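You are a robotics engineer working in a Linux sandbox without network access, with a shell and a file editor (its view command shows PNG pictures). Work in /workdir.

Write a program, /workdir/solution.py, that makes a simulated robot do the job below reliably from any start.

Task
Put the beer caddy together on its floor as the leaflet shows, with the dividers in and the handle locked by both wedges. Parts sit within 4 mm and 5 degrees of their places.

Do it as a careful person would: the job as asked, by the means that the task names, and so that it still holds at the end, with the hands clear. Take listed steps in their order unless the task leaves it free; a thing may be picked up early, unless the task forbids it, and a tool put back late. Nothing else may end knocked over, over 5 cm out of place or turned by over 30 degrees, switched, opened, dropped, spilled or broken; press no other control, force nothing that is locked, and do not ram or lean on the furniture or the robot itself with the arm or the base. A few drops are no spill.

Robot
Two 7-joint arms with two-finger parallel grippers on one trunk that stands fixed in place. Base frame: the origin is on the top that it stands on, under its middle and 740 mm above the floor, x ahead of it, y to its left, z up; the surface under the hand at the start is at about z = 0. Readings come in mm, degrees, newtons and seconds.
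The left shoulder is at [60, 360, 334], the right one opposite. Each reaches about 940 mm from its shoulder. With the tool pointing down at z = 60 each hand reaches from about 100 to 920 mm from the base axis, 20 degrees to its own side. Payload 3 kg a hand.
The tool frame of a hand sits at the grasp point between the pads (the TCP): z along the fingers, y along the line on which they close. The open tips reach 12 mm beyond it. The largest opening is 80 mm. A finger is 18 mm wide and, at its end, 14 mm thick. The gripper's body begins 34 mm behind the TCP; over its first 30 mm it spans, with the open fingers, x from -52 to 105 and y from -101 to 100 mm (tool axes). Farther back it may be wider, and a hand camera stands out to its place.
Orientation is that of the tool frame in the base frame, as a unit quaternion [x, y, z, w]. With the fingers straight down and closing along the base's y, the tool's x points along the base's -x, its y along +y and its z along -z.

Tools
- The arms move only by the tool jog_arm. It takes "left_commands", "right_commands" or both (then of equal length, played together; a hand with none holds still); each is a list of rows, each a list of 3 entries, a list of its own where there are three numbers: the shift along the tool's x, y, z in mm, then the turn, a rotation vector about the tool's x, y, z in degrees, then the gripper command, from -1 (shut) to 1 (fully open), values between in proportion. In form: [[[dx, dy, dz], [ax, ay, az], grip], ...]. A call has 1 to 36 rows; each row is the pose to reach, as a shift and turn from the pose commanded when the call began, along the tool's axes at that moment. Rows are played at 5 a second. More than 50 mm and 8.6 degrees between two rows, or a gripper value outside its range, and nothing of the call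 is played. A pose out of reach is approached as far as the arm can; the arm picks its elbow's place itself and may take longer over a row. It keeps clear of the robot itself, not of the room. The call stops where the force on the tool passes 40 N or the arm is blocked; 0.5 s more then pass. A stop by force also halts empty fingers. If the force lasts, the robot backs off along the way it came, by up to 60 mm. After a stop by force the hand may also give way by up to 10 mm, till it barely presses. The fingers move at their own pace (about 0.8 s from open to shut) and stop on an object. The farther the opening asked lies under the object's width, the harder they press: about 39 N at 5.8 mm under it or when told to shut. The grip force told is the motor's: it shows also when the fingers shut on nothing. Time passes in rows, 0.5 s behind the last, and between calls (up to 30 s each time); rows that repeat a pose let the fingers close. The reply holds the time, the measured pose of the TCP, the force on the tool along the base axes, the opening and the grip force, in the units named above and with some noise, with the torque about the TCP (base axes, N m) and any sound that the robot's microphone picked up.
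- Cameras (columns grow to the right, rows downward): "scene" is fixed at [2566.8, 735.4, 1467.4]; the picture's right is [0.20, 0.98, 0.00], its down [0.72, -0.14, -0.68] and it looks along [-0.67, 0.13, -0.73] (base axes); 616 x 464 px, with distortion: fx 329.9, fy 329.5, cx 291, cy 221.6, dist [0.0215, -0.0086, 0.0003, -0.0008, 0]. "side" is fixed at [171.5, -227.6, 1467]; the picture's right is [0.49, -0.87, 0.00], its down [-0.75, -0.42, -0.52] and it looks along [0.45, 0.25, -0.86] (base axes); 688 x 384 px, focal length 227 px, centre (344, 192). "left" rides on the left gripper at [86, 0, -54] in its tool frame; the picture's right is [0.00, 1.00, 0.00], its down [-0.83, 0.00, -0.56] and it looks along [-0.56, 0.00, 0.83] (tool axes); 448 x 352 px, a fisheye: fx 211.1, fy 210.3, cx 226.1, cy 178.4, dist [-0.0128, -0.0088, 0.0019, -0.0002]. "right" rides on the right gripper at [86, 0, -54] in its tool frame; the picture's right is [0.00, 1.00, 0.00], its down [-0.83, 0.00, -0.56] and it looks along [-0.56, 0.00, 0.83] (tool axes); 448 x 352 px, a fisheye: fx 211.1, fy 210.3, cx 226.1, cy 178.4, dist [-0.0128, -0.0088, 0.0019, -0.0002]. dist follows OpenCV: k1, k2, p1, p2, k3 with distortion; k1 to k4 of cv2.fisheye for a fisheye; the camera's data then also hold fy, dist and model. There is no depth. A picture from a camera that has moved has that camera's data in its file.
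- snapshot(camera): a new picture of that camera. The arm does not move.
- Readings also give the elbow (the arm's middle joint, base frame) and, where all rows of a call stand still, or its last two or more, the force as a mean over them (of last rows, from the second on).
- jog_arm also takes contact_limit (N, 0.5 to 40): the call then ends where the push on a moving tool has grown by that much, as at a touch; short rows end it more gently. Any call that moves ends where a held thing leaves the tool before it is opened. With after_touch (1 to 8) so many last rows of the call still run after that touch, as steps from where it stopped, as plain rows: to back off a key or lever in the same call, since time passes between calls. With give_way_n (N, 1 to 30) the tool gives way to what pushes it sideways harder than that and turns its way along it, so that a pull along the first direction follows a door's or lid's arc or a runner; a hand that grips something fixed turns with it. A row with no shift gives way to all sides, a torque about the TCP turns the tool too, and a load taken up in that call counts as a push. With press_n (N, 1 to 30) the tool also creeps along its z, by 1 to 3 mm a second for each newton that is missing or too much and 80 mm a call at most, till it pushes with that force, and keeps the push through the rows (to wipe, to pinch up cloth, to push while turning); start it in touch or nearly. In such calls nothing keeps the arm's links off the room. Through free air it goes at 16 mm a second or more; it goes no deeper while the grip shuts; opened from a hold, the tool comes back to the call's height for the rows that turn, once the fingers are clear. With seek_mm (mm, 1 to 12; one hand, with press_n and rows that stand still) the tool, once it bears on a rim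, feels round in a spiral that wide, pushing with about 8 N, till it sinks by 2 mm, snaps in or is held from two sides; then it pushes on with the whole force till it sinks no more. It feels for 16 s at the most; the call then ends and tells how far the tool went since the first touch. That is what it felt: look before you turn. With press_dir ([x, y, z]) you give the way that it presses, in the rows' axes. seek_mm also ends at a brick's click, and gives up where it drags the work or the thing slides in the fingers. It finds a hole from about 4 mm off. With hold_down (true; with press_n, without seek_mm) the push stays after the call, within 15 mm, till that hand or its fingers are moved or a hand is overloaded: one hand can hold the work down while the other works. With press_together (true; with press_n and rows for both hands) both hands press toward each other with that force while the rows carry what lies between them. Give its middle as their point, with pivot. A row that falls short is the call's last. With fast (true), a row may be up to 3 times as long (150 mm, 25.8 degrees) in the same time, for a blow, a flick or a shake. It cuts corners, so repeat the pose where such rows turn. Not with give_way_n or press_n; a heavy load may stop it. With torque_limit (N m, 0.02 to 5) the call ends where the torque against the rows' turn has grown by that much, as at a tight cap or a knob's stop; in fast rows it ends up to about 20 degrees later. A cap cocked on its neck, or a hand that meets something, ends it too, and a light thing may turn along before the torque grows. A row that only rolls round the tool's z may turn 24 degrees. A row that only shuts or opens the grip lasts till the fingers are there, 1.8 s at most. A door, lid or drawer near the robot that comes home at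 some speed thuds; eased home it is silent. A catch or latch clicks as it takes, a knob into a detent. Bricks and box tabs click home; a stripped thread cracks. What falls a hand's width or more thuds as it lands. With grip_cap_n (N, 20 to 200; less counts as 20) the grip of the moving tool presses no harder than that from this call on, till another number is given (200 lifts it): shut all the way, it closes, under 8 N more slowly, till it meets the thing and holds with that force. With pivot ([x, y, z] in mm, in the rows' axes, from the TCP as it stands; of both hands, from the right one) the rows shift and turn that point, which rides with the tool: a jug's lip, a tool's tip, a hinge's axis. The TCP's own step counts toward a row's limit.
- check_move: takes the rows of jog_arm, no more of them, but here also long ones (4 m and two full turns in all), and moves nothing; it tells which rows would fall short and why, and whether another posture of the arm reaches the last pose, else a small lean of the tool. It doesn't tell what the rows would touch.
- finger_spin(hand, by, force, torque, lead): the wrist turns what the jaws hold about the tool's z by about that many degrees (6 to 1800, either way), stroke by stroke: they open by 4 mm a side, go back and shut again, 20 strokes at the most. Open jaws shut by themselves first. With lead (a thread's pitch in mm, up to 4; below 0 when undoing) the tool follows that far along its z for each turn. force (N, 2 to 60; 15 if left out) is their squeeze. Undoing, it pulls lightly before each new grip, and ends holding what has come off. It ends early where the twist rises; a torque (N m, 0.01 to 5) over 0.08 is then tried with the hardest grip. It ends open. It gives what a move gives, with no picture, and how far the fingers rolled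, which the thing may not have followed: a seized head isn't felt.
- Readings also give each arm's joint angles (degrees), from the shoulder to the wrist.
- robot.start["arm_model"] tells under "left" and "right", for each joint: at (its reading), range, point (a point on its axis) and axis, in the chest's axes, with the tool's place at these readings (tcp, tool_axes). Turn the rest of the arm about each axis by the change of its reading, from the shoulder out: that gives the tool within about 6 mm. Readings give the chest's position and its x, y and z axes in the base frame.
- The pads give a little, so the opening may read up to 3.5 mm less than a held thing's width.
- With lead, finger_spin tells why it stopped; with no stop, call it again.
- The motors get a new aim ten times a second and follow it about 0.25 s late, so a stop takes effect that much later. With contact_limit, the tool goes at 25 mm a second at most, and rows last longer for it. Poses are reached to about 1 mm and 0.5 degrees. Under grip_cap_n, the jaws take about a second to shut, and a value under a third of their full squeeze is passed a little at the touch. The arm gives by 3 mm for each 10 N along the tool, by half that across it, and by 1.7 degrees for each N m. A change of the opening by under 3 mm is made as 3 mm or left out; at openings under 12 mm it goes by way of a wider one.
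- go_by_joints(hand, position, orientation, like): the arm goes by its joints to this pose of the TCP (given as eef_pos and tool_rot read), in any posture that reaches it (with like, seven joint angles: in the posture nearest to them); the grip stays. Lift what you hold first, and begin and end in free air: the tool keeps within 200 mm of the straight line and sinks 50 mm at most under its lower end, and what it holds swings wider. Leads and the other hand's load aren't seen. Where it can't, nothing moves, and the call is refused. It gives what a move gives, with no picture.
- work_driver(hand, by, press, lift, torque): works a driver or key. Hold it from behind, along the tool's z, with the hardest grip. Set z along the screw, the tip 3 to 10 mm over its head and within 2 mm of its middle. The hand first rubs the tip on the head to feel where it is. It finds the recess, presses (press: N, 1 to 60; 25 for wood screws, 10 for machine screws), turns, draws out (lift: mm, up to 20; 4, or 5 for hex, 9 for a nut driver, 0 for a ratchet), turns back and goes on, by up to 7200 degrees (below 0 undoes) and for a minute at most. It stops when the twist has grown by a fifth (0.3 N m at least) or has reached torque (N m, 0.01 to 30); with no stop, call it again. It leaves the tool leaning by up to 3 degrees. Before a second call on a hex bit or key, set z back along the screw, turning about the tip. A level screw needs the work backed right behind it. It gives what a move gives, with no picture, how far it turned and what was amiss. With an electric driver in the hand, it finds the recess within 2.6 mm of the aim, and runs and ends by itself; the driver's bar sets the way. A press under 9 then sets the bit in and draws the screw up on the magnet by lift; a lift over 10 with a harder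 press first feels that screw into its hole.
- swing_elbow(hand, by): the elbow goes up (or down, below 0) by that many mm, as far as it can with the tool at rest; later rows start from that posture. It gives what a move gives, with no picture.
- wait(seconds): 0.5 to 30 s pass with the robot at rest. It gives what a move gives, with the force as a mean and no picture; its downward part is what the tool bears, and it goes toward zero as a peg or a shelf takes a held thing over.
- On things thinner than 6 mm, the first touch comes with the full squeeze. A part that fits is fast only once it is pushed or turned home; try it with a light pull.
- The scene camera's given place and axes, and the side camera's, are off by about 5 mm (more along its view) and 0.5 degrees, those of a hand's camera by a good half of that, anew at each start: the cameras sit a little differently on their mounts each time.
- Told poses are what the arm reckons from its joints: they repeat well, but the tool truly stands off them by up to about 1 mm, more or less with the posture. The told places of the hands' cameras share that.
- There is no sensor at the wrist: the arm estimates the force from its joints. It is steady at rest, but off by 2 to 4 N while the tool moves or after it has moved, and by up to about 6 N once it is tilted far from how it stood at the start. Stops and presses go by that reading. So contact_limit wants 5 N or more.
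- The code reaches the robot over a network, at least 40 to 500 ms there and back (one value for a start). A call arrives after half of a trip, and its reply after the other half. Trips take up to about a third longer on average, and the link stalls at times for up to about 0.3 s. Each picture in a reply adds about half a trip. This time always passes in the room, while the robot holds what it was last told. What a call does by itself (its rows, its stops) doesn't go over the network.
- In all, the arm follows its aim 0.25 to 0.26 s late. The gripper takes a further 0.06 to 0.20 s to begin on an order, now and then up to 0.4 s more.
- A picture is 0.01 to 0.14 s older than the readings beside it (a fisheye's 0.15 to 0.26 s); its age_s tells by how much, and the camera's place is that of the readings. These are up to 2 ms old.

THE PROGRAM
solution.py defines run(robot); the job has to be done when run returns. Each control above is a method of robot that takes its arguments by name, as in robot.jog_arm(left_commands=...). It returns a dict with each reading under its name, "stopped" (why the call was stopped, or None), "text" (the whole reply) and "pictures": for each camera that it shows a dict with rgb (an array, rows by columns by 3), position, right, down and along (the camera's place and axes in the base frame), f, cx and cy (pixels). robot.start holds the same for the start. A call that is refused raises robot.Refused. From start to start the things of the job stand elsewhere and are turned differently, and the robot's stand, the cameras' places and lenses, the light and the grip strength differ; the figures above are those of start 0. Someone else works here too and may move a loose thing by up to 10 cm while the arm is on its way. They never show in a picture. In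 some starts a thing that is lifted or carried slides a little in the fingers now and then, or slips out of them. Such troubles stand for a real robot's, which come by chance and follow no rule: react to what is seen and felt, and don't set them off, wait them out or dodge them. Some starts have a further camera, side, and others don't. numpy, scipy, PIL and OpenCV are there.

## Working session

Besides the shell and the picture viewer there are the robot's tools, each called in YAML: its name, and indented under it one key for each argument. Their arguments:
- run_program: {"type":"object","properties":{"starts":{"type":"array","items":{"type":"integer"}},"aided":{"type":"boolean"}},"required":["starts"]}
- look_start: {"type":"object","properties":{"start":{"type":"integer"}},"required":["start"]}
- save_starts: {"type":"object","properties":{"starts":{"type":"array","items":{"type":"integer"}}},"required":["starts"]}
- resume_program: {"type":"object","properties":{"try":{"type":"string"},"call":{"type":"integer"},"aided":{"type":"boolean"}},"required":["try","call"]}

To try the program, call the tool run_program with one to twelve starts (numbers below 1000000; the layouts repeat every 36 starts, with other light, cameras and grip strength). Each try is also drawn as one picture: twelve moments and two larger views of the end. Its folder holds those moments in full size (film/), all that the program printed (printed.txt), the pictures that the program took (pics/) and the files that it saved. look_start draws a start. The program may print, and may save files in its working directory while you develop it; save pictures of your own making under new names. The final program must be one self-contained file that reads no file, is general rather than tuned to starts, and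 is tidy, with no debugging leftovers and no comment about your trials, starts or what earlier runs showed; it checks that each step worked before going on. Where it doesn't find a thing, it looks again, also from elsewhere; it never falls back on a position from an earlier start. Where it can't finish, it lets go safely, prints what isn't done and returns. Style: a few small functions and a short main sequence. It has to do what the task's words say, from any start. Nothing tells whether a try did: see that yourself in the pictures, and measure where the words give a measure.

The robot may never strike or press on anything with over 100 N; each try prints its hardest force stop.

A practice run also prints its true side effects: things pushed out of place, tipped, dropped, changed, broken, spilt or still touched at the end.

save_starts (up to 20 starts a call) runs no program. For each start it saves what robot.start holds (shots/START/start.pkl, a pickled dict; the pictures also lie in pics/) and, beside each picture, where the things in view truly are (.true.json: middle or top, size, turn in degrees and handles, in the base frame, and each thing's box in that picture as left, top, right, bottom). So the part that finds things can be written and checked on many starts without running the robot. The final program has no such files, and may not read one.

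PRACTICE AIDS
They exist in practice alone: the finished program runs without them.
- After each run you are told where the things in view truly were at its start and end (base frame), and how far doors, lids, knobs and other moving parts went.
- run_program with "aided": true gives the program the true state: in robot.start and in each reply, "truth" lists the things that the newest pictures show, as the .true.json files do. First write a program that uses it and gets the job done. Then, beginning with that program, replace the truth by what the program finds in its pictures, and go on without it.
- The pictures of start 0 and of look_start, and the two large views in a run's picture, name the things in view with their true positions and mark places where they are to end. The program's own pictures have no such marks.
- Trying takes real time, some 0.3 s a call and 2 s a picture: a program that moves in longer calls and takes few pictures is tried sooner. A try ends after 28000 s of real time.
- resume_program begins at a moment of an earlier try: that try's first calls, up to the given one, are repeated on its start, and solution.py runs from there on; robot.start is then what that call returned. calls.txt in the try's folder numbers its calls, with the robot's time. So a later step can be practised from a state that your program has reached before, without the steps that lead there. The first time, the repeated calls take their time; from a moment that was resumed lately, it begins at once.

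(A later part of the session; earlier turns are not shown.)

```bash
cd /workdir && sed -n 270,510p src/f_job.py; ls runs/029_start5 runs/029_start5/film
```

```text
    def hand_over(self, giver, step):
        """Passes the load to the other hand, unless it is found to have slid; gives the arm that then holds it."""
        taker, part = giver.other, giver.load
        choices = next_grasps(giver, inv(giver.grip), self.puts(step, part, self.arms))
        centre = self.floor.place + (-60, 70, 430)
        ways = ((grasp, pair) for _, grasp in choices if grasp is not None for pair in meetings(giver, grasp, centre))
        for grasp, postures in ways:
            giver.travel(postures[0])
            expected = part.pose
            taker.face(expected, *FACE_ON, rolls=range(0, 360, 90))
            self.measure(giver)
            if max(apart(expected, part.pose)) > 5:
                return giver
            taker.travel(postures[1])
            self.grab(taker, part, grasp)
            self.let_go(giver, part)
            giver.park()
            return taker
        raise Trouble("the part cannot be handed over")

    def carry(self, arm, step):
        """Brings the load to the start of its way in, with a grip that suits; gives that hold."""
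        for _ in range(5):
            puts = self.puts(step, arm.load, [arm], as_held(arm))
            if not puts:
                arm = self.hand_over(arm, step)
                continue
            arm.grip = inv(puts[0].grasp)
            arm.travel(puts[0].joints[0], puts[0].joints)
            arm.other.face(puts[0].pose, *step.watch, avoid=puts[0].joints)
            self.measure(arm)
            if max(apart(puts[0].grasp, inv(arm.grip))) < 5:
                return puts[0]
        raise Trouble("no grip on the part lets it go in")

    def sways(self):
        """How far the end panels lean along the caddy, at the height of the handle."""
        return [(panel.pose - home)[:3] @ (0, 0, 109.5, 1) @ self.floor.pose[:3, 0]
                for panel, home in self.homes.items() if panel.shape is PANEL]

    def seat(self, put):
        """The part's goal; that of a wedge moves with the panel and the handle beside it."""
        if put.part.shape is not WEDGE:
            return put.pose
        panel, handle = (to_step(put.pose, body.pose @ inv(home) @ put.pose) for body, home in self.homes.items()
                         if body.shape is not WEDGE and body.distance(put.pose[:3, 3]) < 40)
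        return put.pose @ frame((panel[0] + handle[0]) / 2, handle[1])

    def advance(self, put, before, stop, way):
        """Takes the load from one stop to the next; where it catches, it is drawn back and aimed a little aside."""
        arm, part = put.arm, put.part
        for nudge in frame(*(NUDGES * (1 - np.abs(way))).T):
            start, end = tools = self.seat(put) @ nudge @ [before, stop] @ inv(arm.grip)
            if apart(put.grasp, inv(arm.grip))[1] > 12 or arm.collides(tools, self.built):
                break
            arm.move(start, stride=3)
            arm.move(end, stride=max(2, apart(before, stop)[0] / 10), contact_limit=8)
            pressed = arm.force  #D
            self.measure(arm, doubt=0.17)
            lag = short_of(part, self.seat(put) @ stop, way)
            print('stop', stop[:3, 3], 'nudge', nudge[:3, 3], pressed, 'lag', lag.round(1), 'sway', np.array(self.sways()), 'off', to_step(self.seat(put) @ stop, part.pose))  #D
            if lag < CAUGHT[part.shape] and np.abs(self.sways()).max(initial=0) < 14:
                return
            arm.move(start, stride=5)
        raise Trouble("the part does not go in")

    def insert(self, put, step):
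        """Takes the load along the step's stops and lets go; if it does not go in, it is taken out again."""
        arm, part, back = put.arm, put.part, [put.arm.aim]
        try:
            for before, stop in zip(step.stops, step.stops[1:]):
                if part.shape is HANDLE and apart(before, stop)[0] > 100:
                    arm.other.face(put.pose, *FAR_HOLE, avoid=put.joints)
                self.advance(put, before, stop, way_back(step.stops))
                back.insert(0, arm.aim)
        except Trouble:
            in_both_holes = part.shape is HANDLE and apart(put.pose, part.pose)[0] < 26
            if arm.load and not in_both_holes:
                arm.move(*back, stride=5)
                raise
        if part.shape is HANDLE:
            arm.move(self.along(max(self.sways(), key=abs, default=0)) @ arm.aim, arm.aim, stride=2, contact_limit=8)
        self.let_go(arm, part, *[] if part.shape is HANDLE else back[-2:])

    def along(self, shift):
        """A shift along the caddy."""
        return frame(*shift * self.floor.pose[:3, 0])

    def check(self, put, way):
        """How far short of its place a part has come to rest."""
        part, views, goal = put.part, self.watch(put.arm), self.seat(put)
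        rises = frame(*np.outer(way, np.arange(max(short_of(part, goal, way), 0) + 3)))
        settle_lean(part, goal, views, self.scene)
        settle_on(part, part.pose @ rises, views, self.scene)
        fit(views, [part], self.scene, {part: (1,) * 6}, (1.5, 1, 1))
        print('placed', to_step(goal, part.pose), round(support(part, views, self.scene), 2), np.array(self.sways()))  #D
        return short_of(part, goal, way) if support(part, views, self.scene) > 0.36 else np.inf

    def press(self, put):
        """Pushes a part down with the tips of the shut fingers; True if they feel it at its place."""
        arm, part, goal = put.arm, put.part, self.seat(put)
        found = holds(arm, part, goal, frame(z=(70, 0)), PRESSES[part.shape], shut=True)
        if not found:
            raise Trouble("there is no room to push the part home")
        arm.fingers(0)
        arm.travel(found[0].joints[0], found[0].joints)
        start, over = arm.aim, goal @ found[0].grasp
        arm.move(frame(z=-14) @ over, stride=3, contact_limit=12)
        depth = over[2, 3] - arm.tool[2, 3] - Body(part.shape, goal).distance(placed(over, hand_skin(0))).min()
        part.pose = frame(z=-depth) @ goal
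        print('pressed', arm.force, depth.round(1))  #D
        arm.move(start)
        arm.fingers(WIDE)
        return abs(depth) < 3

    def right_divider(self):
        """Sets the long divider upright if it has come to lean in its groove while nothing crosses it yet."""
        divider, step = self.built[-1], next(step for step in STEPS if step.shape is LONG)
        for _ in range(4):
            if divider.shape is not LONG or apart(self.homes[divider], divider.pose)[1] < 4:
                return
            print('righting', to_step(self.homes[divider], divider.pose))  #D
            hold = come_to(self.puts(step, divider, self.arms))
            divider.pose, way = hold.pose, hold.pose @ step.stops[:2] @ hold.grasp
            hold.arm.move(*way)
            self.grab(hold.arm, divider, hold.grasp)
            self.let_go(hold.arm, divider, *way[::-1])
            self.watch(hold.arm)

    def place(self, step):
        if step.shape is SHORT:
            self.right_divider()
        if step.shape is WEDGE:
            self.centre_handle()
        arm = next((arm for arm in self.arms if arm.load), None) or self.pick(self.choose(step))
        put = self.carry(arm, step)
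        self.insert(put, step)
        proud = step.shape is not HANDLE and self.check(put, way_back(step.stops)) > 3
        if (proud or step.shape is WEDGE) and not self.press(put):
            raise Trouble("the part is not at its place")
        if step is not LAY_READY:
            self.homes[put.part] = put.pose
            self.built.append(put.part)

    def view_ends(self, sight):
        """Pictures of both ends of the handle, one from each hand."""
        for arm, end in zip(self.arms, self.floor.pose @ frame(z=243, rz=(180, 0))):
            arm.face(end, *sight)
        return self.watch(self.left)

    def centre_handle(self):
        """Slides the handle to the middle, in swings that die away, so that it draws the end panels upright."""
        handle = next(body for body in self.built if body.shape is HANDLE)
        for slack in (3.5, 4, 5, 6):
            views = self.view_ends(HANDLE_END)
            settle_on(handle, handle.pose @ frame(x=both(*np.arange(0, 10, 0.7))), views, self.scene)
            off = to_step(self.homes[handle], handle.pose)[0]
            print('centre', off.round(1), np.array(self.sways()))  #D
            if np.abs([1.7 * off, *self.sways()]).max() < slack:
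                return
            hold = come_to(hold for arm in self.arms for hold in holds(arm, handle, handle.pose, choice=MIDDLE))
            self.grab(hold.arm, handle, hold.grasp)
            hold.arm.load, middle = None, self.along(-off) @ hold.arm.aim
            hold.arm.move(*(self.along(shift) @ middle for shift in SWINGS), stride=3, contact_limit=10)
            print('slid', hold.arm.force, apart(middle, hold.arm.aim)[0].round(1))  #D
            hold.arm.move(middle, stride=2)
            self.let_go(hold.arm, handle)
            handle.pose = self.homes[handle]
        raise Trouble("the handle does not stay in the middle")

    def shove(self, wedge, depth):
        """Pushes the foot of a wedge's head toward its panel, with the side of the shut fingertips."""
        stops = frame((24, 16, -depth), 0, (50, 0, 0))
        hold = come_to(hold for arm in self.arms for hold in holds(arm, wedge, self.homes[wedge], stops, BESIDE, shut=True))
        above, beside, against = hold.pose @ stops @ hold.grasp
        hold.arm.fingers(0)
        if hold.arm.move(beside, contact_limit=8):
            hold.arm.move(against, stride=1, contact_limit=8)
        print('shoved', hold.arm.side, hold.arm.force, to_step(against, hold.arm.tool))  #D
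        hold.arm.move(above, stride=8)
        hold.arm.fingers(WIDE)

    def askew(self, wedge, views):
        """By how many mm or degrees a wedge is off its place."""
        (x, tilt), others = combinations(range(-4, 5), range(-9, 4, 2)), set(self.scene) - {wedge}
        seen = best_match(WEDGE, wedge.pose @ frame(x, ry=tilt), views, others, WEDGE_PLAY, frame(ry=(3, -3)), 0.35)
        print('\nwedge', seen and (to_step(wedge.pose, seen.pose), round(support(seen, views, others), 2)), np.array(self.sways()))  #D
        return max(apart(wedge.pose, seen.pose)) if seen else np.inf

    def right_wedges(self):
        """Sets the wedges flat against the panels, which lean away within their play till the last, short shove."""
        wedges, last = self.built[-2:], SHORT_SHOVE
        for slack in (3.3, 3.6, 4):
            for wedge, depth in zip(wedges * 2, (LONG_SHOVE, LONG_SHOVE, last)):
                self.shove(wedge, depth)
            views = self.view_ends(WEDGE_SIDE)
            first, second = (self.askew(wedge, views) for wedge in wedges)
            if max(first, second) < slack:
                return
            last += 0.5 if first > second else -0.5
        raise Trouble("a wedge does not stand straight")

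    def retry(self, action, *details):
        """Does the action; after a trouble it clears the empty hands away, looks again and tries anew."""
        for failures in range(7):
            self.left.failures = self.right.failures = failures
            try:
                if failures:
                    self.withdraw()
                    if self.floor and not (self.left.load or self.right.load):
                        self.look_again()
                return action(*details)
            except Trouble as trouble:
                print(f"Setback: {trouble}.")
                last = trouble
        raise last

    def withdraw(self):
        for arm in [arm for arm in self.arms if not arm.load]:
            arm.fingers(max(arm.opening, 25))
            arm.make_way()
            arm.fingers(WIDE)

    def set_down(self):
        """Puts a part that is still in a hand back where it came from, or else down where it is."""
        for arm in [arm for arm in self.arms if arm.load]:
            part = arm.load
            with suppress(Trouble):
                for hold in holds(arm, part, self.source, frame(z=(60, 0)), as_held(arm))[:1]:
                    arm.travel(hold.joints[0], hold.joints)
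            with suppress(Trouble):
                arm.move(frame(z=-part.skin[:, 2].min()) @ arm.aim, contact_limit=6)
            self.let_go(arm, part)

    def mount(self, step):
        """Does a step; a handle that no hand can push all the way in is left to be centred from its middle."""
        if step.shape is HANDLE and not self.puts(step, Body(HANDLE, None), self.arms):
            step = step._replace(stops=step.stops[:-1])
        self.retry(self.place, step)
runs/029_start5:
calls.txt
film
film.png
log.pkl
pics
printed.txt
solution.py

runs/029_start5/film:
00_0s.png
01_38s.png
02_77s.png
03_153s.png
04_224s.png
05_318s.png
06_393s.png
07_555s.png
08_760s.png
09_943s.png
10_1109s.png
11_1273s.png
```

View /workdir/runs/029_start5/film.png

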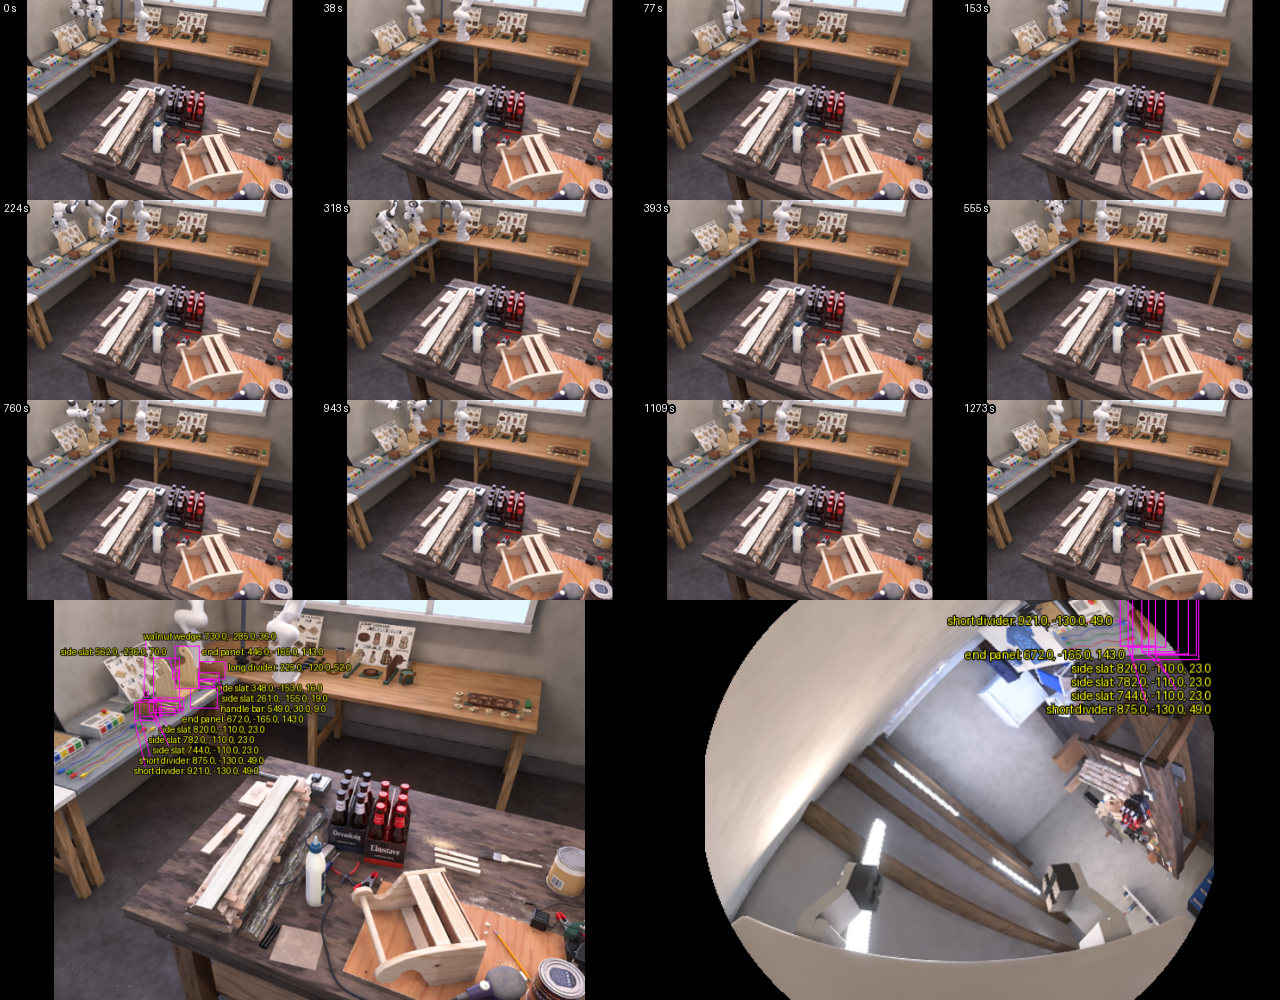

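```bash
cd /workdir && head -40 runs/029_start5/printed.txt | cut -c1-400; grep -h "pick.*moved" runs/02[5-9]*/printed.txt | grep " 14[0-9]\.[0-9]\] moved" | cut -c1-150
```

```text
[0.9, 0.9, 0.89] [0.93, 0.93, 0.93] [0.82, 0.82, 0.82] [0.8, 0.8, 0.8] [0.95, 0.95, 0.95] [0.92, 0.92, 0.92] [0.9, 0.9, 0.9] [0.89, 0.89, 0.89] [0.88, 0.88, 0.88] [0.88, 0.88, 0.88] [0.89, 0.89, 0.89] [0.68, 0.68, 0.68] [0.88, 0.88, 0.88] [0.77, 0.76, 0.76] [0.78, 0.78, 0.78] [0.76, 0.76, 0.75] 
FOUND [('FLOOR', 560.1, -164.9, 8.9), ('LEAFLET', 607.5, -405.9, 137.2), ('PANEL', 850.3, -299.7, 145.4), ('PANEL', 270.5, -300.0, 145.5), ('HANDLE', 563.8, -19.4, 8.8), ('SLAT', 743.5, -110.2, 23.2), ('SLAT', 376.3, -110.1, 23.0), ('SLAT', 781.4, -110.1, 23.3), ('SLAT', 338.5, -110.6, 23.3), ('SLAT', 262.0, -155.0, 19.4), ('SLAT', 819.3, -110.1, 23.4), ('LONG', 225.1, -120.2, 51.5), ('SHORT', 874
== step -1 handle call 51 clock 82.0 cpu 46
[0.95, 0.95] [] pick right [563.8 -19.4   8.8] moved [-0.0  2.1 -0.2 -0.1  0.0 -0.1]
width 19.3 force [-3.0  1.0  2.1]
Setback: HARNESS DROP.
again [ 851.0 -299.9  145.6] 0.81
again [ 270.3 -300.3  145.5] 0.77
again [563.9  -5.6 100.8] 0.14
again [ 224.5 -120.3   51.6] 0.61
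again [ 730.5 -284.9   35.9] 0.76
[0.93, 0.93, 0.93] [0.95, 0.95] [] pick right [563.6  -1.8   8.9] moved [-0.0 -0.2 -0.1  0.0  0.0 -0.1]
width 19.3 force [-1.5 -0.9  0.8]
in hand 0.79 [-0.2 -0.2 -0.3 -0.0  0.2 -0.1] -0.06
in hand 0.91 [-0.2 -1.1 -0.7  0.0  0.1  0.0] 0.03
stop [0.0 0.0 0.5] nudge [0.0 0.0 0.0] [-2.3  0.3  1.2] lag -0.0 sway [] off [-0.6 -0.8 -0.3  0.2  0.1  0.1]
== step 0 end panel call 113 clock 217.4 cpu 62
[0.91, 0.53] [] pick right [ 851.0 -299.9  145.6] moved [-0.1 -0.3  0.0 -0.2  0.0 -0.0]
width 12.0 force [-5.5 -0.7  0.3]
in hand 0.77 [ 0.7  0.1  0.3 -0.0  0.3 -0.0] 0.04
[0.66, 0.6, 0.5] in hand 0.7 [-0.1  0.0  0.0 -0.0  0.0  0.0] -0.0
stop [ 0.0  0.0 23.0] nudge [0.0 0.0 0.0] [-3.6 -2.3 -1.8] lag -0.3 sway [] off [-0.3  0.3 -0.4 -0.1  0.1 -0.0]
in hand 0.73 [-0.1  0.4  0.0  0.0  0.0  0.0] 0.0
stop [0.0 0.0 7.0] nudge [0.0 0.0 0.0] [-1.9 -1.3  0.6] lag 0.7 sway [] off [ 0.1  0.2  0.6 -0.0  0.1 -0.0]
in hand 0.75 [-0.0 -0.1 -0.0  0.0  0.0 -0.0] 0.0
stop [ 0.0  0.0 -0.5] nudge [0.0 0.0 0.0] [-1.9 -0.7  2.7] lag 1.9 sway [] off [ 0.0  0.0  1.8 -0.0  0.1 -0.0]
placed [ 0.5  0.1  0.6 -0.2  0.6 -0.1] 0.72 []
== step 1 end panel call 148 clock 261.9 cpu 66
[0.86, 0.82] [] pick left [ 270.3 -300.3  145.5] moved [   0.3    3.6   -0.0   -0.0    0.8 -178.6]
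width 12.0 force [ 0.0 -0.8  0.9]
[0.44, 0.35, 0.23] in hand 0.42 [ 0.6 -1.0 -0.8  0.0  0.3 -0.0] 0.01
[0.46, 0.37, 0.31] in hand 0.46 [-0.2  0.2 -0.1  0.0 -0.1  0.0] -0.01
stop [ 0.0  0.0 23.0] nudge [0.0 0.0 0.0] [ 1.3 -1.1 -1.0] lag 0.2 sway [-0.6] off [-0.4 -0.1  0.1 -0.1 -0.1  0.2]
[0.32, 0.26, 0.24] in hand 0.36 [-0.2 -0.0  0.1 -0.0  0.0  0.0] 0.0
stop [0.0 0.0 7.0] nudge [0.0 0.0 0.0] [ 0.0  0.8 -0.3] lag 0.5 sway [-0.6] off [-0.0  0.2  0.4 -0.1 -0.1  0.2]
[0.27, 0.25, 0.24] in hand 0.38 [-0.3 -0.0  0.1 -0.0 -0.0 -0.0] 0.02
stop [ 0.0  0.0 -0.5] nudge [0.0 0.0 0.0] [0.6 1.2 1.1] lag 0.7 sway [-0.6] off [-0.4  0.2  0.6 -0.1 -0.1  0.2]
placed [-0.6 -2.0  0.3  1.2 -0.7 -0.8] 0.35 [-1.1]
  #188 stopped in row 14 (left hand): the force on the tool changed by as much as was asked; the commanded pose now lies on the row's line, as far along as the tool got
pressed [1.9 1.9 0.6] 0.2
[0.85, 0.62] [] pick right [ 849.7 -300.4  145.7] moved [-0.1 -0.0  0.0 -0.1 -0.0 -0.3]
[0.89, 0.55] [] pick left [ 269.9 -299.2  146.0] moved [ 0.2 -0.3 -0.0 -0.0  0.0  0.1]
[0.89, 0.52] [] pick right [ 849.5 -299.7  145.4] moved [ 0.1  0.4  0.0 -0.0  0.0 -0.1]
[0.95, 0.48] [] pick left [ 269.9 -299.5  145.4] moved [ 0.2  0.6  0.0  0.0 -0.0 -0.2]
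[0.84, 0.59] [] pick right [ 849.7 -300.4  145.6] moved [-0.1 -0.1  0.0 -0.2 -0.0 -0.1]
[0.89, 0.52] [] pick left [ 270.0 -299.3  146.1] moved [ 0.1 -0.1 -0.0 -0.0  0.0  0.1]
[0.88, 0.51] [] pick right [ 849.5 -300.1  145.5] moved [-0.0  0.4  0.0 -0.1  0.0 -0.3]
[0.95, 0.57] [] pick left [ 269.8 -299.6  145.4] moved [ 0.2 -0.1  0.0 -0.0 -0.0 -0.2]
[0.91, 0.3] [] pick right [ 849.1 -300.3  145.8] moved [ 0.1 -0.1  0.0 -0.2  0.0 -0.6]
[0.95, 0.49] [] pick left [ 269.8 -299.6  145.3] moved [ 0.1  0.6  0.0 -0.1 -0.0 -0.3]
[0.92, 0.5] [] pick right [ 849.7 -299.8  145.4] moved [-0.0 -0.5  0.0 -0.1 -0.0 -0.6]
[0.95, 0.66] [] pick left [ 270.2 -300.1  145.6] moved [ 0.1  0.5  0.0 -0.2 -0.0 -0.2]
[0.84, 0.38] [] pick right [ 849.9 -299.6  145.6] moved [ 0.0 -0.3 -0.0 -0.1  0.0 -0.3]
[0.94, 0.61] [] pick left [ 270.1 -300.1  145.6] moved [-0.3  0.3  0.0 -0.0 -0.0  0.1]
[0.88, 0.58] [] pick right [ 850.2 -300.0  145.2] moved [-0.0  0.2  0.0 -0.1 -0.0  0.2]
[0.92, 0.43] [] pick left [ 270.4 -300.2  145.7] moved [-0.3  1.5  0.0 -0.1 -0.0 -0.3]
[0.86, 0.48] [] pick right [ 849.4 -300.0  145.1] moved [-0.0 -0.0  0.0 -0.1 -0.0 -0.4]
[0.89, 0.52] [] pick left [ 269.5 -300.0  145.8] moved [ 0.0 -0.0 -0.0 -0.1 -0.0 -0.2]
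[0.89, 0.53] [] pick right [ 849.5 -300.2  145.6] moved [-0.1  0.9  0.0 -0.1  0.0  0.1]
[0.89, 0.59] [] pick left [ 269.8 -299.6  145.6] moved [ 0.3 -0.7 -0.0 -0.2 -0.0 -0.1]
[0.84, 0.33] [] pick right [ 850.2 -299.7  145.8] moved [ 0.0  0.5 -0.0 -0.0  0.0 -0.3]
[0.95, 0.59] [] pick left [ 270.7 -299.3  144.9] moved [-0.1 -0.3  0.0 -0.1 -0.0 -0.2]
[0.89, 0.53] [] pick right [ 849.9 -299.6  145.7] moved [-0.0  0.1  0.0 -0.1  0.0 -0.4]
[0.95, 0.63] [] pick left [ 270.3 -299.4  145.4] moved [ 0.0 -0.6  0.0 -0.2 -0.0  0.1]
[0.88, 0.35] [] pick right [ 850.0 -299.6  145.7] moved [ 0.0  0.3  0.0 -0.0 -0.0 -0.4]
[0.95, 0.69] [] pick left [ 270.3 -299.6  145.8] moved [-0.4 -0.2  0.0  0.0 -0.0 -0.0]
[0.92, 0.48] [] pick right [ 850.2 -299.4  145.8] moved [-0.0  0.3 -0.0 -0.1  0.0 -0.0]
[0.93, 0.66] [] pick left [ 270.2 -299.9  145.6] moved [-0.4  0.3  0.1  0.1 -0.0  0.3]
[0.89, 0.5] [] pick right [ 850.3 -349.2  145.4] moved [-0.1  0.4  0.0  0.0 -0.0  0.1]
[0.92, 0.53] [] pick left [ 270.7 -349.7  146.0] moved [-0.3 -0.3  0.0 -0.2 -0.0  0.2]
[0.84, 0.36] [] pick right [ 850.5 -299.8  145.8] moved [-0.0 -0.1 -0.0 -0.1 -0.0 -0.0]
[0.94, 0.47] [] pick left [ 270.8 -299.9  145.9] moved [-0.3  0.2  0.1 -0.1 -0.0  0.2]
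[0.86, 0.38] [] pick right [ 849.8 -298.9  145.6] moved [-0.0 -0.3 -0.0 -0.2 -0.0 -0.1]
[0.95, 0.44] [] pick left [ 270.0 -299.7  145.9] moved [ 0.2  1.0  0.0  0.1 -0.0  0.2]
[0.88, 0.68] [] pick right [ 850.5 -299.1  145.6] moved [-0.1 -0.2  0.0 -0.1 -0.0 -0.2]
[0.95, 0.71] [] pick left [ 270.4 -300.1  145.5] moved [-0.4  0.8  0.0 -0.1 -0.0  0.2]
[0.92, 0.52] [] pick right [ 850.3 -299.1  146.0] moved [-0.0  0.9 -0.0 -0.0 -0.0  0.1]
[0.93, 0.42] [] pick left [ 270.0 -300.6  145.4] moved [-0.1  1.1  0.1 -0.2 -0.0 -0.0]
[0.85, 0.36] [] pick right [ 849.3 -299.6  145.6] moved [ 0.1  0.8  0.0 -0.1  0.0 -0.2]
[0.78, 0.48] [] pick left [ 269.8 -299.7  145.6] moved [ 0.2 -0.2  0.0 -0.1 -0.0 -0.3]
[0.77, 0.53] [] pick right [ 849.2 -299.9  145.3] moved [-0.1  0.7  0.0 -0.1 -0.0 -0.0]
[0.95, 0.53] [] pick left [ 269.4 -299.2  145.8] moved [ 0.3 -0.1  0.1 -0.1 -0.0  0.1]
[0.88, 0.58] [] pick right [ 849.8 -300.0  145.6] moved [-0.0  0.1  0.0 -0.1 -0.0 -0.3]
[0.95, 0.68] [] pick left [ 270.1 -299.7  145.6] moved [ 0.2  0.2  0.0 -0.1 -0.0 -0.0]
[0.8, 0.55] [] pick right [ 849.4 -299.6  145.5] moved [-0.1  0.7  0.0 -0.0 -0.0 -0.0]
[0.95, 0.49] [] pick left [ 269.4 -299.8  146.2] moved [ 0.2  0.5 -0.0 -0.1  0.0  0.1]
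[0.84, 0.56] [] pick right [ 849.6 -298.4  146.4] moved [0.1 0.0 0.0 0.1 0.0 0.1]
[0.94, 0.56] [] pick left [ 270.3 -300.7  145.7] moved [ 0.0  0.1  0.0 -0.1 -0.0  0.3]
[0.86, 0.48] [] pick right [ 849.3 -300.4  145.6] moved [-0.1  1.0 -0.0 -0.1  0.0 -0.0]
[0.95, 0.48] [] pick left [ 269.8 -299.3  145.4] moved [ 0.2 -0.3  0.0  0.0 -0.0 -0.0]
[0.84, 0.62] [] pick right [ 849.6 -300.2  145.7] moved [-0.0  0.8 -0.0  0.0 -0.0  0.0]
[0.94, 0.6] [] pick left [ 269.8 -299.4  145.4] moved [ 0.3 -0.2  0.0 -0.1 -0.0 -0.0]
[0.91, 0.47] [] pick right [ 850.3 -298.5  146.1] moved [ 0.1  0.1  0.0  0.2  0.0 -0.1]
[0.87, 0.64] [] pick left [ 271.0 -299.9  145.8] moved [-0.3  0.3 -0.0 -0.1 -0.0 -0.3]
[0.84, 0.47] [] pick right [ 849.8 -299.5  145.5] moved [-0.1  0.0  0.0 -0.0 -0.0 -0.2]
[0.95, 0.67] [] pick left [ 269.9 -299.7  145.7] moved [ 0.2  0.3  0.0  0.1 -0.0  0.1]
[0.86, 0.45] [] pick right [ 849.6 -299.0  146.1] moved [0.1 1.0 0.0 0.0 0.0 0.1]
[0.87, 0.62] [] pick left [ 269.8 -299.7  145.2] moved [-0.0 -0.1  0.0 -0.1 -0.0 -0.0]
[0.81, 0.52] [] pick right [ 850.6 -300.3  146.0] moved [-0.0  0.0  0.0 -0.1 -0.0 -0.2]
[0.94, 0.64] [] pick left [ 270.5 -300.8  145.2] moved [ 0.2  0.7  0.0 -0.3 -0.0 -0.3]
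[0.82, 0.44] [] pick right [ 849.5 -299.5  145.6] moved [-0.0  0.4  0.0 -0.1 -0.0 -0.4]
[0.88, 0.45] [] pick left [ 269.8 -299.3  145.9] moved [ 0.2 -0.5 -0.0 -0.2 -0.0 -0.1]
[0.77, 0.55] [] pick right [ 850.0 -299.3  146.0] moved [ 0.0  0.2  0.0 -0.1  0.0 -0.1]
[0.87, 0.58] [] pick left [ 269.6 -300.1  144.8] moved [ 0.1  0.3  0.0 -0.2  0.0  0.7]
[0.85, 0.32] [] pick right [ 850.1 -399.9  145.8] moved [-0.1  0.8  0.0 -0.1 -0.0 -0.1]
[0.92, 0.58] [] pick right [ 270.1 -399.6  145.3] moved [ 0.1  0.1  0.1 -0.3  0.0  0.3]
[0.88, 0.69] [] pick right [ 849.1 -299.8  145.8] moved [ 0.2  0.1 -0.0 -0.1  0.0 -0.5]
[0.95, 0.45] [] pick left [ 269.6 -300.1  145.3] moved [ 0.3  0.0  0.0 -0.1  0.0 -0.2]
[0.93, 0.77] [] pick right [ 849.3 -349.9  145.6] moved [-0.1  0.2 -0.0 -0.2 -0.0 -0.0]
[0.95, 0.58] [] pick left [ 269.5 -350.3  145.4] moved [ 0.3  0.3  0.1 -0.1 -0.0  0.3]
[0.85, 0.52] [] pick right [ 850.6 -298.9  145.6] moved [-0.0  0.2  0.0 -0.1 -0.0 -0.2]
[0.95, 0.61] [] pick left [ 270.4 -300.5  145.0] moved [-0.0  0.7  0.1 -0.2 -0.0 -0.2]
[0.91, 0.53] [] pick right [ 851.0 -299.9  145.6] moved [-0.1 -0.3  0.0 -0.2  0.0 -0.0]
[0.86, 0.82] [] pick left [ 270.3 -300.3  145.5] moved [   0.3    3.6   -0.0   -0.0    0.8 -178.6]
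[0.86, 0.53] [] pick right [ 849.3 -300.0  145.7] moved [-0.1  0.8  0.0 -0.1 -0.0 -0.2]
[0.89, 0.57] [] pick left [ 269.1 -300.0  145.3] moved [ 0.1  0.2  0.0 -0.1  0.0 -0.1]
[0.82, 0.45] [] pick right [ 850.1 -300.1  146.0] moved [-0.0  0.6  0.0 -0.2 -0.0  0.0]
[0.95, 0.56] [] pick left [ 269.8 -300.2  145.4] moved [ 0.3  1.2  0.0 -0.1 -0.0  0.0]
```

```bash
cd /workdir && grep -H "pick.*moved" runs/02[0-9]*/printed.txt | grep -E " 3[0-9]\.[0-9]\] moved" | sed 's/runs\///; s/\/printed.txt//' | awk '{print}' | rev | cut -c1-120 | rev | grep -E "17[0-9]\.[0-9]\]|180\.0\]" ; echo; grep -h "pick.*moved" runs/02[5-9]*/printed.txt | grep -E " 3[0-9]\.[0-9]\] moved" | rev | cut -c1-110 | rev | head -60
```

```text
bash: rev: command not found
bash: rev: command not found
bash: rev: command not found
bash: rev: command not found
```

```bash
cd /workdir && cat fake.py lg.py t_q.py f2.sh src/x_dev.py; cat src/d_arms.py
```

```text
# kinematic stand-in for the robot: checks planning offline
from dev import *
from tr import truth
class Fake:
    class Refused(Exception): pass
    def __init__(s,n):
        s.start=pickle.load(open(f'/workdir/shots/{n}/start.pkl','rb')); s.r=dict(s.start); s.ch={k:Chain(s.start,k) for k in('left','right')}; s.t=0; s.log=[]
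        s.q={k:np.array(s.start[k+'_joint angles']) for k in s.ch}; s.held=9
    def put(s,k,q):
        s.q[k]=q; T=s.ch[k].forward(q[None])[0][0]; s.r.update({k+'_eef_pos':T[:3,3],k+'_tool_rot':Rotation.from_matrix(T[:3,:3]).as_quat(),k+'_joint angles':q,'stopped':None}); return dict(s.r)
    def go_by_joints(s,hand,position,orientation,like):
        s.t+=.9+abs(like-s.q[hand]).max()/42; s.log.append((hand[0],np.round(position).astype(int).tolist())); return s.put(hand,np.array(like))
    def jog_arm(s,**kw):
        k='left' if 'left_commands' in kw else 'right'; q=s.q[k]; T=s.ch[k].forward(q[None])[0][0]
        for a,b,g in kw[k+'_commands']:
            n,ok=s.ch[k].solve((T@from_step(a+b))[None],q,1); s.t+=.2
            if not ok[0]: print('   !! unreachable row',k); break
            q=n[0]
        s.r[k+'_grip_width']=max(s.held,(g+1)*40); s.t+=.7
        return s.put(k,q)
    def snapshot(s,camera): return s.start
def from_log(run,n):
    from lg import Log,SHAPES
    L=Log(run); st=L.log[n-1]['state']; R=Fake(int(run.split('start')[1])%36); J=Job(R)
    for nme,p,built in st['scene']:
        b=Body(SHAPES[nme],np.array(p)); J.scene.append(b)
        if built: J.built.append(b)
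        if nme=='FLOOR': J.floor=b
    J.homes.update({J.scene[k]:p for k,p in st['homes'].items()})
    for a in J.arms:
        d=st['arms'][a.side]; R.r[a.side+'_grip_width']=d['width']; a.read(R.put(a.side,d['joints'])); a.tool=d['tool']; a.aim=d['aim']; a.mount.pose=d['mount']; a.opening=d['opening']
        if d['load'] is not None: a.load=J.scene[d['load']]; a.grip=d['grip']
    return J,L
from dev import *
SHAPES = dict(FLOOR=FLOOR, LEAFLET=LEAFLET, PANEL=PANEL, SLAT=SLAT, LONG=LONG, SHORT=SHORT, HANDLE=HANDLE, WEDGE=WEDGE)
class Log:
    def __init__(s,run):
        s.dir=glob.glob(f'/workdir/runs/{run}')[0]; d=pickle.load(open(s.dir+'/log.pkl','rb')); s.log=d['log']; s.marks=d['marks']
    def scene(s,n):
        st=s.log[n-1]['state']; B=[Body(SHAPES[a],p) for a,p,_ in st['scene']]
        return B,[b for b,x in zip(B,st['scene']) if x[2]],{k:B[a['load']] for k,a in st['arms'].items() if a['load'] is not None}
    def view(s,n,M=None):
        e=s.log[n-1]; k=e['kw']['camera']; A=e['state']['arms']
        m=M[k] if M else Mount()
        if not M: m.pose=A[k]['mount']
        v=View(e['reply']['pictures'][k],m,[b for a in A.values() for b in hand_bodies(a['tool'],a['width'])]+[Body(WRIST,a['tool']) for j,a in A.items() if j!=k]); v.side=k; v.n=n; v.tool=A[k]['tool']; return v
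    def snaps(s,a=1,b=10**6): return [n for n,e in enumerate(s.log,1) if e['name']=='snapshot' and a<=n<=b]
    def show(s,a,b):
        for n in range(a,min(b,len(s.log))+1):
            e=s.log[n-1]; r=e.get('reply',{}); kw=e['kw']
            if e['name']=='snapshot': print(n,'snap',kw['camera']); continue
            k=kw.get('hand') or ('left' if 'left_commands' in kw else 'right')
            if not r: print(n,e['name'],'REFUSED',np.round(kw.get('like',0))); continue
            print(n,'/'.join(e['where'][-3:]),k[0],r['clock'],np.round(r[k+'_eef_pos'],1),'q',np.round(r[k+'_joint angles']).astype(int),'F',np.array(r[k+'_contact_force']),'w',r[k+'_grip_width'],r[k+'_finger_force'],(r['stopped'] or '')[:40])
if __name__=='__main__':
    Log(sys.argv[1]).show(int(sys.argv[2]),int(sys.argv[3]))
def high(run):
    from tr import truth
    L=Log(run); M={'left':Mount(),'right':Mount()}; V=[L.view(n,M) for n in L.snaps()[:8]]
    return V,M,true_bodies(truth(int(run.split('start')[1])%36))
from fake import *
from lg import Log
# replays recorded pictures through the reworked methods
def feed(J,L,ns):
    it=iter(ns); J.look=lambda *arms:[L.view(next(it)) for a in arms]
run='026_start51'; L=Log(run)
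n=[n for n in L.snaps() if 'pick' in L.log[n-1]['where']][3]; J,_=from_log(run,n); feed(J,L,[n]); arm=getattr(J,L.log[n-1]['kw']['camera'])
part=min((b for b in J.scene if b.shape is SLAT),key=lambda b:b.distance((arm.tool@frame(z=60))[:3,3])); J.look_close(arm,part)
n=[n for n in L.snaps() if 'measure' in L.log[n-1]['where']][-2]; J,_=from_log(run,n); feed(J,L,[n,n+1]); J.measure(next(a for a in J.arms if a.load))
J,_=from_log(run,834); feed(J,L,[863,864]); J.left.robot.held=0
for w in J.built[-2:]: print(SN[w.shape])
J.built.sort(key=lambda b:(b.shape is WEDGE,b.place[0]*(b.shape is WEDGE))); J.right_wedges()
J,_=from_log(run,676); feed(J,L,L.snaps(718)[:6]+[680,687,690,698,713,717]); J.left.failures=J.right.failures=1
J.scene.remove(max((b for b in J.scene if b.shape is WEDGE),key=lambda b:b.place[0])); J.look_again(); print([(SN[b.shape],b.place) for b in J.scene if b not in J.built])
#!/bin/bash
(timeout 560 python t_fake.py $1 > tmp/fa.txt 2>&1 &  timeout 560 python t_fake.py $2 > tmp/fb.txt 2>&1; wait); cat tmp/fa.txt tmp/fb.txt | sed 's/\.\([] ]\)/\1/g; s/  */ /g' | cut -c1-200


import pickle, time, traceback, os
np.set_printoptions(suppress=True, precision=1, linewidth=200, floatmode='fixed')
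SHAPES = dict(FLOOR=FLOOR, LEAFLET=LEAFLET, PANEL=PANEL, SLAT=SLAT, LONG=LONG, SHORT=SHORT, HANDLE=HANDLE, WEDGE=WEDGE)
NAME = {v: k for k, v in SHAPES.items()}
def state(job):
    return dict(scene=[(NAME[b.shape], b.pose, b in job.built) for b in job.scene], homes={job.scene.index(b): p for b, p in job.homes.items()},
        arms={a.side: dict(mount=a.mount.pose, aim=a.aim, tool=a.tool, width=a.width, joints=a.joints, opening=a.opening, grip=a.grip, load=job.scene.index(a.load) if a.load in job.scene else None) for a in job.arms})
def restore(job, st):
    for n, p, built in st['scene']:
        b = Body(SHAPES[n], np.array(p)); job.scene.append(b)
        if built: job.built.append(b)
        if n == 'FLOOR': job.floor = b
    job.homes.update({job.scene[k]: p for k, p in st['homes'].items()})
    for a in job.arms:
        d = st['arms'][a.side]; a.mount.pose = np.array(d['mount']); a.opening = d['opening']; a.aim = np.array(d['aim'])
        if d['load'] is not None: a.load = job.scene[d['load']]; a.grip = np.array(d['grip'])
def keep(e):
    with open('log.stream', 'ab') as f: pickle.dump(e, f)
class Spy:
    def __init__(s, robot): s.robot = robot; s.start = robot.start; s.Refused = robot.Refused; s.log = []; s.job = None
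    def __getattr__(s, name):
        def call(**kw):
            e = dict(name=name, kw=kw, state=state(s.job), where=[f.name for f in traceback.extract_stack()[-6:-1]]); s.log.append(e)
            try: r = getattr(s.robot, name)(**kw)
            except s.Refused as x: print('REFUSED', name, x); e['refused'] = str(x); keep(e); raise
            keep(dict(e, reply=r)); e.clear(); e['reply'] = None; s.clock = r.get('clock', getattr(s, '__dict__').get('clock'))
            extra = [l for l in r['text'].split('\n') if l and not l.startswith(('left', 'right', 'head pan', 'chest', 'clock', 'hardest', 'stops so'))] if name != 'snapshot' else []
            if extra: print('  #%d' % len(s.log), ' '.join(extra)[:230])
            return r
        return call
_run, _init, _mount, _survey = run, Job.__init__, Job.mount, Job.survey
def run(robot):
    spy = Spy(robot); marks = {}
    def init(job, r):
        _init(job, r); spy.job = job
    def mount(job, step):
        k = next((k for k, s in enumerate(STEPS) if s is step), -1)
        if k in SKIP.get(round(robot.start['left_eef_pos'][0]), ()) or k >= LAST or RESUME and k < FIRST: return
        if k < 0: print('\nFOUND', [(NAME[b.shape], *b.place.round(1).tolist()) for b in job.scene])
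        print(f'== step {k} {step.name} call {len(spy.log)} clock {spy.__dict__.get("clock")} cpu {time.process_time():.0f}'); marks[k] = (sum('reply' in e for e in spy.log), state(job)); keep(dict(marks=marks))
        _mount(job, step)
    Job.__init__, Job.mount = init, mount
    if RESUME: Job.survey = lambda job: restore(job, pickle.loads(RESUME))
    try: _run(spy)
    except Exception: print('CRASH', traceback.format_exc()[-900:])
    import resource
    print('MB', resource.getrusage(0).ru_maxrss >> 10, 'cpu', round(time.process_time()), '\n' + '-' * 1500)
SKIP = {}


# ---------------------------------------------------------------- arms

CAMERA_IN_TOOL = frame(86, 0, -54, ry=-34.2) @ frame(rz=90)
WIDE = 80  # the largest opening
FAR = 35  # gaps are measured up to this
MARGIN = 25  # the gap kept on free ways
WALL_BEHIND_FLOOR = 370
# Ways round an obstacle: back along the tool, toward the shoulder, up.
DETOURS = [(50, 0, 0), (120, 0, 0), (0, 0, 35), (0, 0, 70), (0, 0, 160), (0, 0, 300),
           (0, 100, 100), (150, 80, 150), (0, 220, 200)]
PARKED = combinations((0, 20), [-40], [0], (105, 85), [0], [60], [-45]).T


def gaps(points, bodies, radii=0):
    """For each row of points or balls: its least distance from the bodies, as far as that is below FAR."""
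    reach, axes = FAR + float(np.max(radii)), points.reshape(-1, 3).T.astype(np.float32, order="C")
    gap = np.full(axes.shape[1], reach)
    for body in bodies:
        skin = body.skin.T.astype(np.float32, order="C")
        low, high = skin.min(1, keepdims=True) - reach, skin.max(1, keepdims=True) + reach
        near = np.flatnonzero(((axes > low) & (axes < high)).all(0))
        if len(near):
            gap[near] = np.minimum(gap[near], body.distance(axes[:, near].T))
    return (gap.reshape(points.shape[:2]) - radii).min(1)


def bounds(points, bodies, radii=0):
    """For each row of points or balls: its least distance from the bodies, the table, the trunk and the wall."""
    x, y, z = np.moveaxis(points, -1, 0)
    wall = [y - body.place[1] + WALL_BEHIND_FLOOR for body in bodies if body.shape is FLOOR]
    shoulders = np.maximum(np.hypot(x - 60, np.minimum(np.abs(y) - 290, 0)) - 68, z - 450) + 1000 * np.any(radii)
    fixed = np.min([z, np.hypot(x + z / 6, y) - 55, shoulders, *wall], 0) - radii
    return np.minimum(fixed.min(1), gaps(points, bodies, radii))


def clearance(points, centres, radii, bodies):
    return np.minimum(bounds(points, bodies), bounds(centres, bodies, radii))


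@cache
def hand_skin(opening):
    return np.concatenate([body.skin for body in hand_bodies(np.eye(4), opening)])


class Arm:
    """One arm: its readings, what it holds, and its moves."""

    def __init__(self, robot, side, scene):
        self.robot, self.side, self.scene, self.other = robot, side, scene, None
        self.chain, self.mount = Chain(robot.start, side), Mount()
        self.sign = np.sign(self.chain.shoulder[1])
        self.opening, self.load, self.grip, self.failures = WIDE, None, None, 0
        self.read(robot.start)
        self.aim = self.tool

    def told(self, reply):
        return rigid(Rotation.from_quat(reply[f"{self.side}_tool_rot"]).as_matrix(), reply[f"{self.side}_eef_pos"])

    def read(self, reply):
        self.tool = self.told(reply)
        self.joints = np.array(reply[f"{self.side}_joint angles"])
        self.force = np.array(reply[f"{self.side}_contact_force"])
        self.width = reply[f"{self.side}_grip_width"]
        if self.load and self.width < 1:
            self.load = None
            raise Trouble("the part slipped out of the fingers")
        if self.load:
            self.load.pose = self.tool @ self.grip

    def hold(self, part):
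        """From now on the part rides with the hand, as it lies now."""
        self.load, self.grip = part, inv(self.tool) @ part.pose

    def varied(self, costs):
        """Costs, shuffled the more the more often the step has failed, so that it is tried in another way."""
        return costs + 1.5 * self.failures * np.random.default_rng(self.failures).random(len(costs))

    def settle(self):
        """Waits till the pictures show the arms at rest."""
        reply = self.robot.wait(seconds=0.5)
        self.read(reply)
        self.other.read(reply)

    def look(self):
        picture = self.robot.snapshot(camera=self.side)["pictures"][self.side]
        hands = hand_bodies(self.tool, self.width) + hand_bodies(self.other.tool, self.other.width)
        return View(picture, self.mount, [Body(WRIST, self.other.tool)] + hands)

    def jog(self, tools, **options):
        """Plays tool poses as rows; False if the robot stopped on the way."""
        for rows in np.array_split(tools, len(tools) // 20 + 1):
            commands = [[step[:3], step[3:], 2 * self.opening / WIDE - 1] for step in to_step(self.aim, rows).tolist()]
            reply = self.robot.jog_arm(**{f"{self.side}_commands": commands}, **options)
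            way = np.concatenate([between(a, b, 0.1, 0.1) for a, b in zip([self.aim, *rows], rows)])
            off = norm(way[:, :3, 3] - reply[f"{self.side}_eef_pos"])
            self.aim = way[off.argmin() if reply["stopped"] or off[-1] > 10 else -1]
            self.read(reply)
            if off[-1] > 10 and not reply["stopped"] or reply["stopped"] and (not options or off.min() > 3):
                self.aim = self.tool
            if reply["stopped"] or off[-1] > 10:
                return False
        return True

    def move(self, *tools, stride=20, **options):
        """Goes straight from pose to pose, so many mm a row."""
        legs = [between(a, b, stride, min(stride, 7)) for a, b in zip([self.aim, *tools], tools)]
        return self.jog(np.concatenate(legs), **options)

    def fingers(self, opening):
        self.opening = opening
        if opening:
            self.load = None
        self.move(self.aim)

    def swing(self, joints):
        """Goes to a posture, all joints in step; a way that bends far is done in halves."""
        way = np.linspace(self.joints, joints, 11)
        tools = self.chain.forward(way)[0]
        places, short = tools[:, :3, 3], np.abs(joints - self.joints).max() < 12
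        bow, sag = norm(places - np.linspace(*places[::10], 11)).max(), places[::10, 2].min() - places[:, 2].min()
        if (bow < 120 and sag < 30 or short) and self.go_by_joints(tools[-1], joints):
            if np.abs(joints - self.joints).max() > 45:
                self.go_by_joints(tools[0], way[0])
                raise Trouble(f"the {self.side} arm took another posture")
        elif not short:
            self.swing(way[5])
            self.swing(joints)
        elif not self.move(tools[-1]):
            raise Trouble(f"the {self.side} arm may not go there")

    def go_by_joints(self, tool, joints):
        """False if the robot refuses."""
        try:
            reply = self.robot.go_by_joints(hand=self.side, position=tool[:3, 3].tolist(), like=joints.tolist(),
                                            orientation=Rotation.from_matrix(tool[:3, :3]).as_quat().tolist())
        except self.robot.Refused:
            return False
        arrived = max(apart(tool, self.told(reply))) < 5
        self.aim = tool if arrived else self.told(reply)
        self.read(reply)
        if not arrived:
            raise Trouble(f"the {self.side} arm was stopped on its way")
        return True

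    def extent(self, joints):
        """For rows of joint angles: points on the hand and its load, and the centres and radii of the arm's balls."""
        skin = hand_skin(round(self.width))
        skin = np.r_[skin, placed(self.grip, self.load.shape.skin)] if self.load else skin
        return placed(self.chain.forward(joints)[0], skin), *self.chain.balls(joints)

    def elbow_room(self, joints, postures):
        """For rows of joint angles: the least distance from the other arm in any of its postures."""
        points, centres, radii = self.extent(joints)
        radii = radii - MARGIN * (norm(centres[0] - self.chain.shoulder) < 110)
        hands = [body for tool in self.other.chain.forward(postures)[0] for body in hand_bodies(tool, self.other.width)]
        return np.min([gaps(points, hands), gaps(centres, hands, radii),
                       self.other.chain.distance(postures, points[:, ::5]),
                       self.other.chain.distance(postures, centres, radii)], 0)

    def room(self, joints, avoid=()):
        """For rows of joint angles: the room round the arm; the other one counts as it stands and in these postures."""
        return np.minimum(clearance(*self.extent(joints), [body for body in self.scene if body is not self.load]),
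                          self.elbow_room(joints, np.array([self.other.joints, *avoid])))

    def collides(self, tools, bodies):
        """Whether the hand or the arm would touch the bodies at any of these poses close by."""
        centres, radii = self.chain.balls(self.chain.solve(tools, self.joints)[0])
        return min(*gaps(placed(tools, hand_skin(round(self.width))), bodies), *gaps(centres, bodies, radii)) < -2

    def route(self, goal, margin=MARGIN):
        """The quickest clear chain of postures that ends in the goal; empty if there is none."""
        ends = np.array([self.joints, goal])
        tight = self.room(ends)
        if tight[1] <= 0:
            return []

        def roomy(joints):
            near_ends = tight - 0.2 * np.abs(tight) - 2 + np.abs(joints[:, None] - ends) @ SWEEP / 60
            return self.room(joints) >= np.minimum(near_ends, margin).min(1)

        def clear(a, b):
            way = np.linspace(a, b, int(np.abs(a - b) @ SWEEP / 20) + 2)
            return roomy(way[::5]).all() and roomy(way).all()

        if clear(*ends):
            return ends[1:]
        nodes = self.stations(ends)
        nodes = np.r_[ends, nodes[roomy(nodes)]]
        times, checked = np.abs(nodes[:, None] - nodes).max(2) + 30, set()
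        for _ in range(300):
            before, path = dijkstra(times, indices=1, return_predecessors=True)[1], [0]
            while before[path[-1]] >= 0:
                path.append(before[path[-1]])
            legs = [leg for leg in zip(path, path[1:]) if leg not in checked]
            if not path[1:]:
                break
            if not legs:
                return nodes[path[1:]]
            checked.add(legs[0])
            if not clear(*nodes[list(legs[0])]):
                times[legs[0]] = times[legs[0][::-1]] = 0
        return self.route(goal, 10) if margin > 10 else []

    def stations(self, ends):
        """Postures round the way between two: with the hand higher up, drawn back or anyhow."""
        way = np.linspace(*ends, 5).repeat(len(DETOURS), 0)
        tools = self.chain.forward(way)[0]
        back, near, up = np.tile(DETOURS, (5, 1)).T
        tools[:, :3, 3] += near[:, None] * unit((self.chain.shoulder - tools[:, :3, 3]) * (1, 1, 0))
        found = self.chain.solve(frame(z=up) @ tools @ frame(z=-back), way)[0]
        found = np.r_[found, np.random.default_rng(0).normal(found.repeat(2, 0), 15)]
        return found[(self.chain.spare(found).min(1) > 4) & (self.chain.strain(found) < 2)]

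    def go(self, goal):
        """Goes to a posture; False if there is no clear way."""
        route = self.route(goal)
        for joints in route:
            self.swing(joints)
        return len(route) > 0

    def travel(self, goal, then=()):
        """Goes to a posture; the other arm first makes way if it is near that one or those that are to follow."""
        postures, way = np.array([goal, *then]), np.linspace(self.joints, goal, 6)[1:]
        crowded = self.elbow_room(np.r_[postures, way], self.other.joints[None]).min() < MARGIN
        if crowded or not self.go(goal):
            self.other.make_way(postures)
            if not self.go(goal):
                raise Trouble(f"there is no clear way for the {self.side} arm")

    def reach(self, postures, costs=0, avoid=()):
        """Goes to the best posture that leaves room, also for those postures of the other arm; False if there is none."""
        costs = costs + self.chain.strain(postures) + np.abs(postures - self.joints).max(1, initial=0) / 300
        failed = []
        for goal in postures[np.argsort(self.varied(costs))]:
            if all(np.abs(goal - other).max() > 30 for other in failed) and self.room(goal[None], avoid)[0] > MARGIN:
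                if self.go(goal):
                    return True
                failed.append(goal)
        return False

    def park(self, avoid=()):
        return self.reach(np.r_[PARKED, np.where(np.arange(7) < 6, PARKED, self.joints)], avoid=avoid)

    def make_way(self, avoid=()):
        """Parks if the hand is empty; the other arm goes first if it shuts this one in."""
        if not self.load and not self.park(avoid):
            self.other.park()
            self.park(avoid)

    def face(self, pose, target, distance, sides, slant, lowest=0, avoid=(), rolls=(0,)):
        """Turns the camera on a target in the pose's axes, if it can from one of those sides and at that slant."""
        all_round = np.min(sides) + np.arange(0, 360, 20)
        scale, side, lean, roll = combinations((0.85, 1, 1.2, 1.5), all_round, range(-30, 16, 15), rolls)
        turn = np.abs((side[:, None] - sides + 180) % 360 - 180).min(1)
        tools = pose @ frame(*target, rx=180, rz=side) @ frame(ry=-slant - lean) @ frame(z=-distance * scale, rz=90 + roll)
        bodies = {*self.scene, Body(PALM, self.other.tool), Body(WRIST, self.other.tool)} - {self.other.load}
        hidden = np.any([body.hides(pose[:3] @ (*target, 1), tools[:, :3, 3], -1) for body in bodies], 0)
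        costs = (4 * np.log(scale)) ** 2 + (turn / 30) ** 2 + (lean / 14) ** 2 + 12 * hidden
        tools = tools @ inv(CAMERA_IN_TOOL)
        high = placed(tools, hand_skin(WIDE))[..., 2].min(1) > lowest
        index, postures = self.chain.postures(tools[high])
        return self.reach(postures, costs[high][index], avoid)
```

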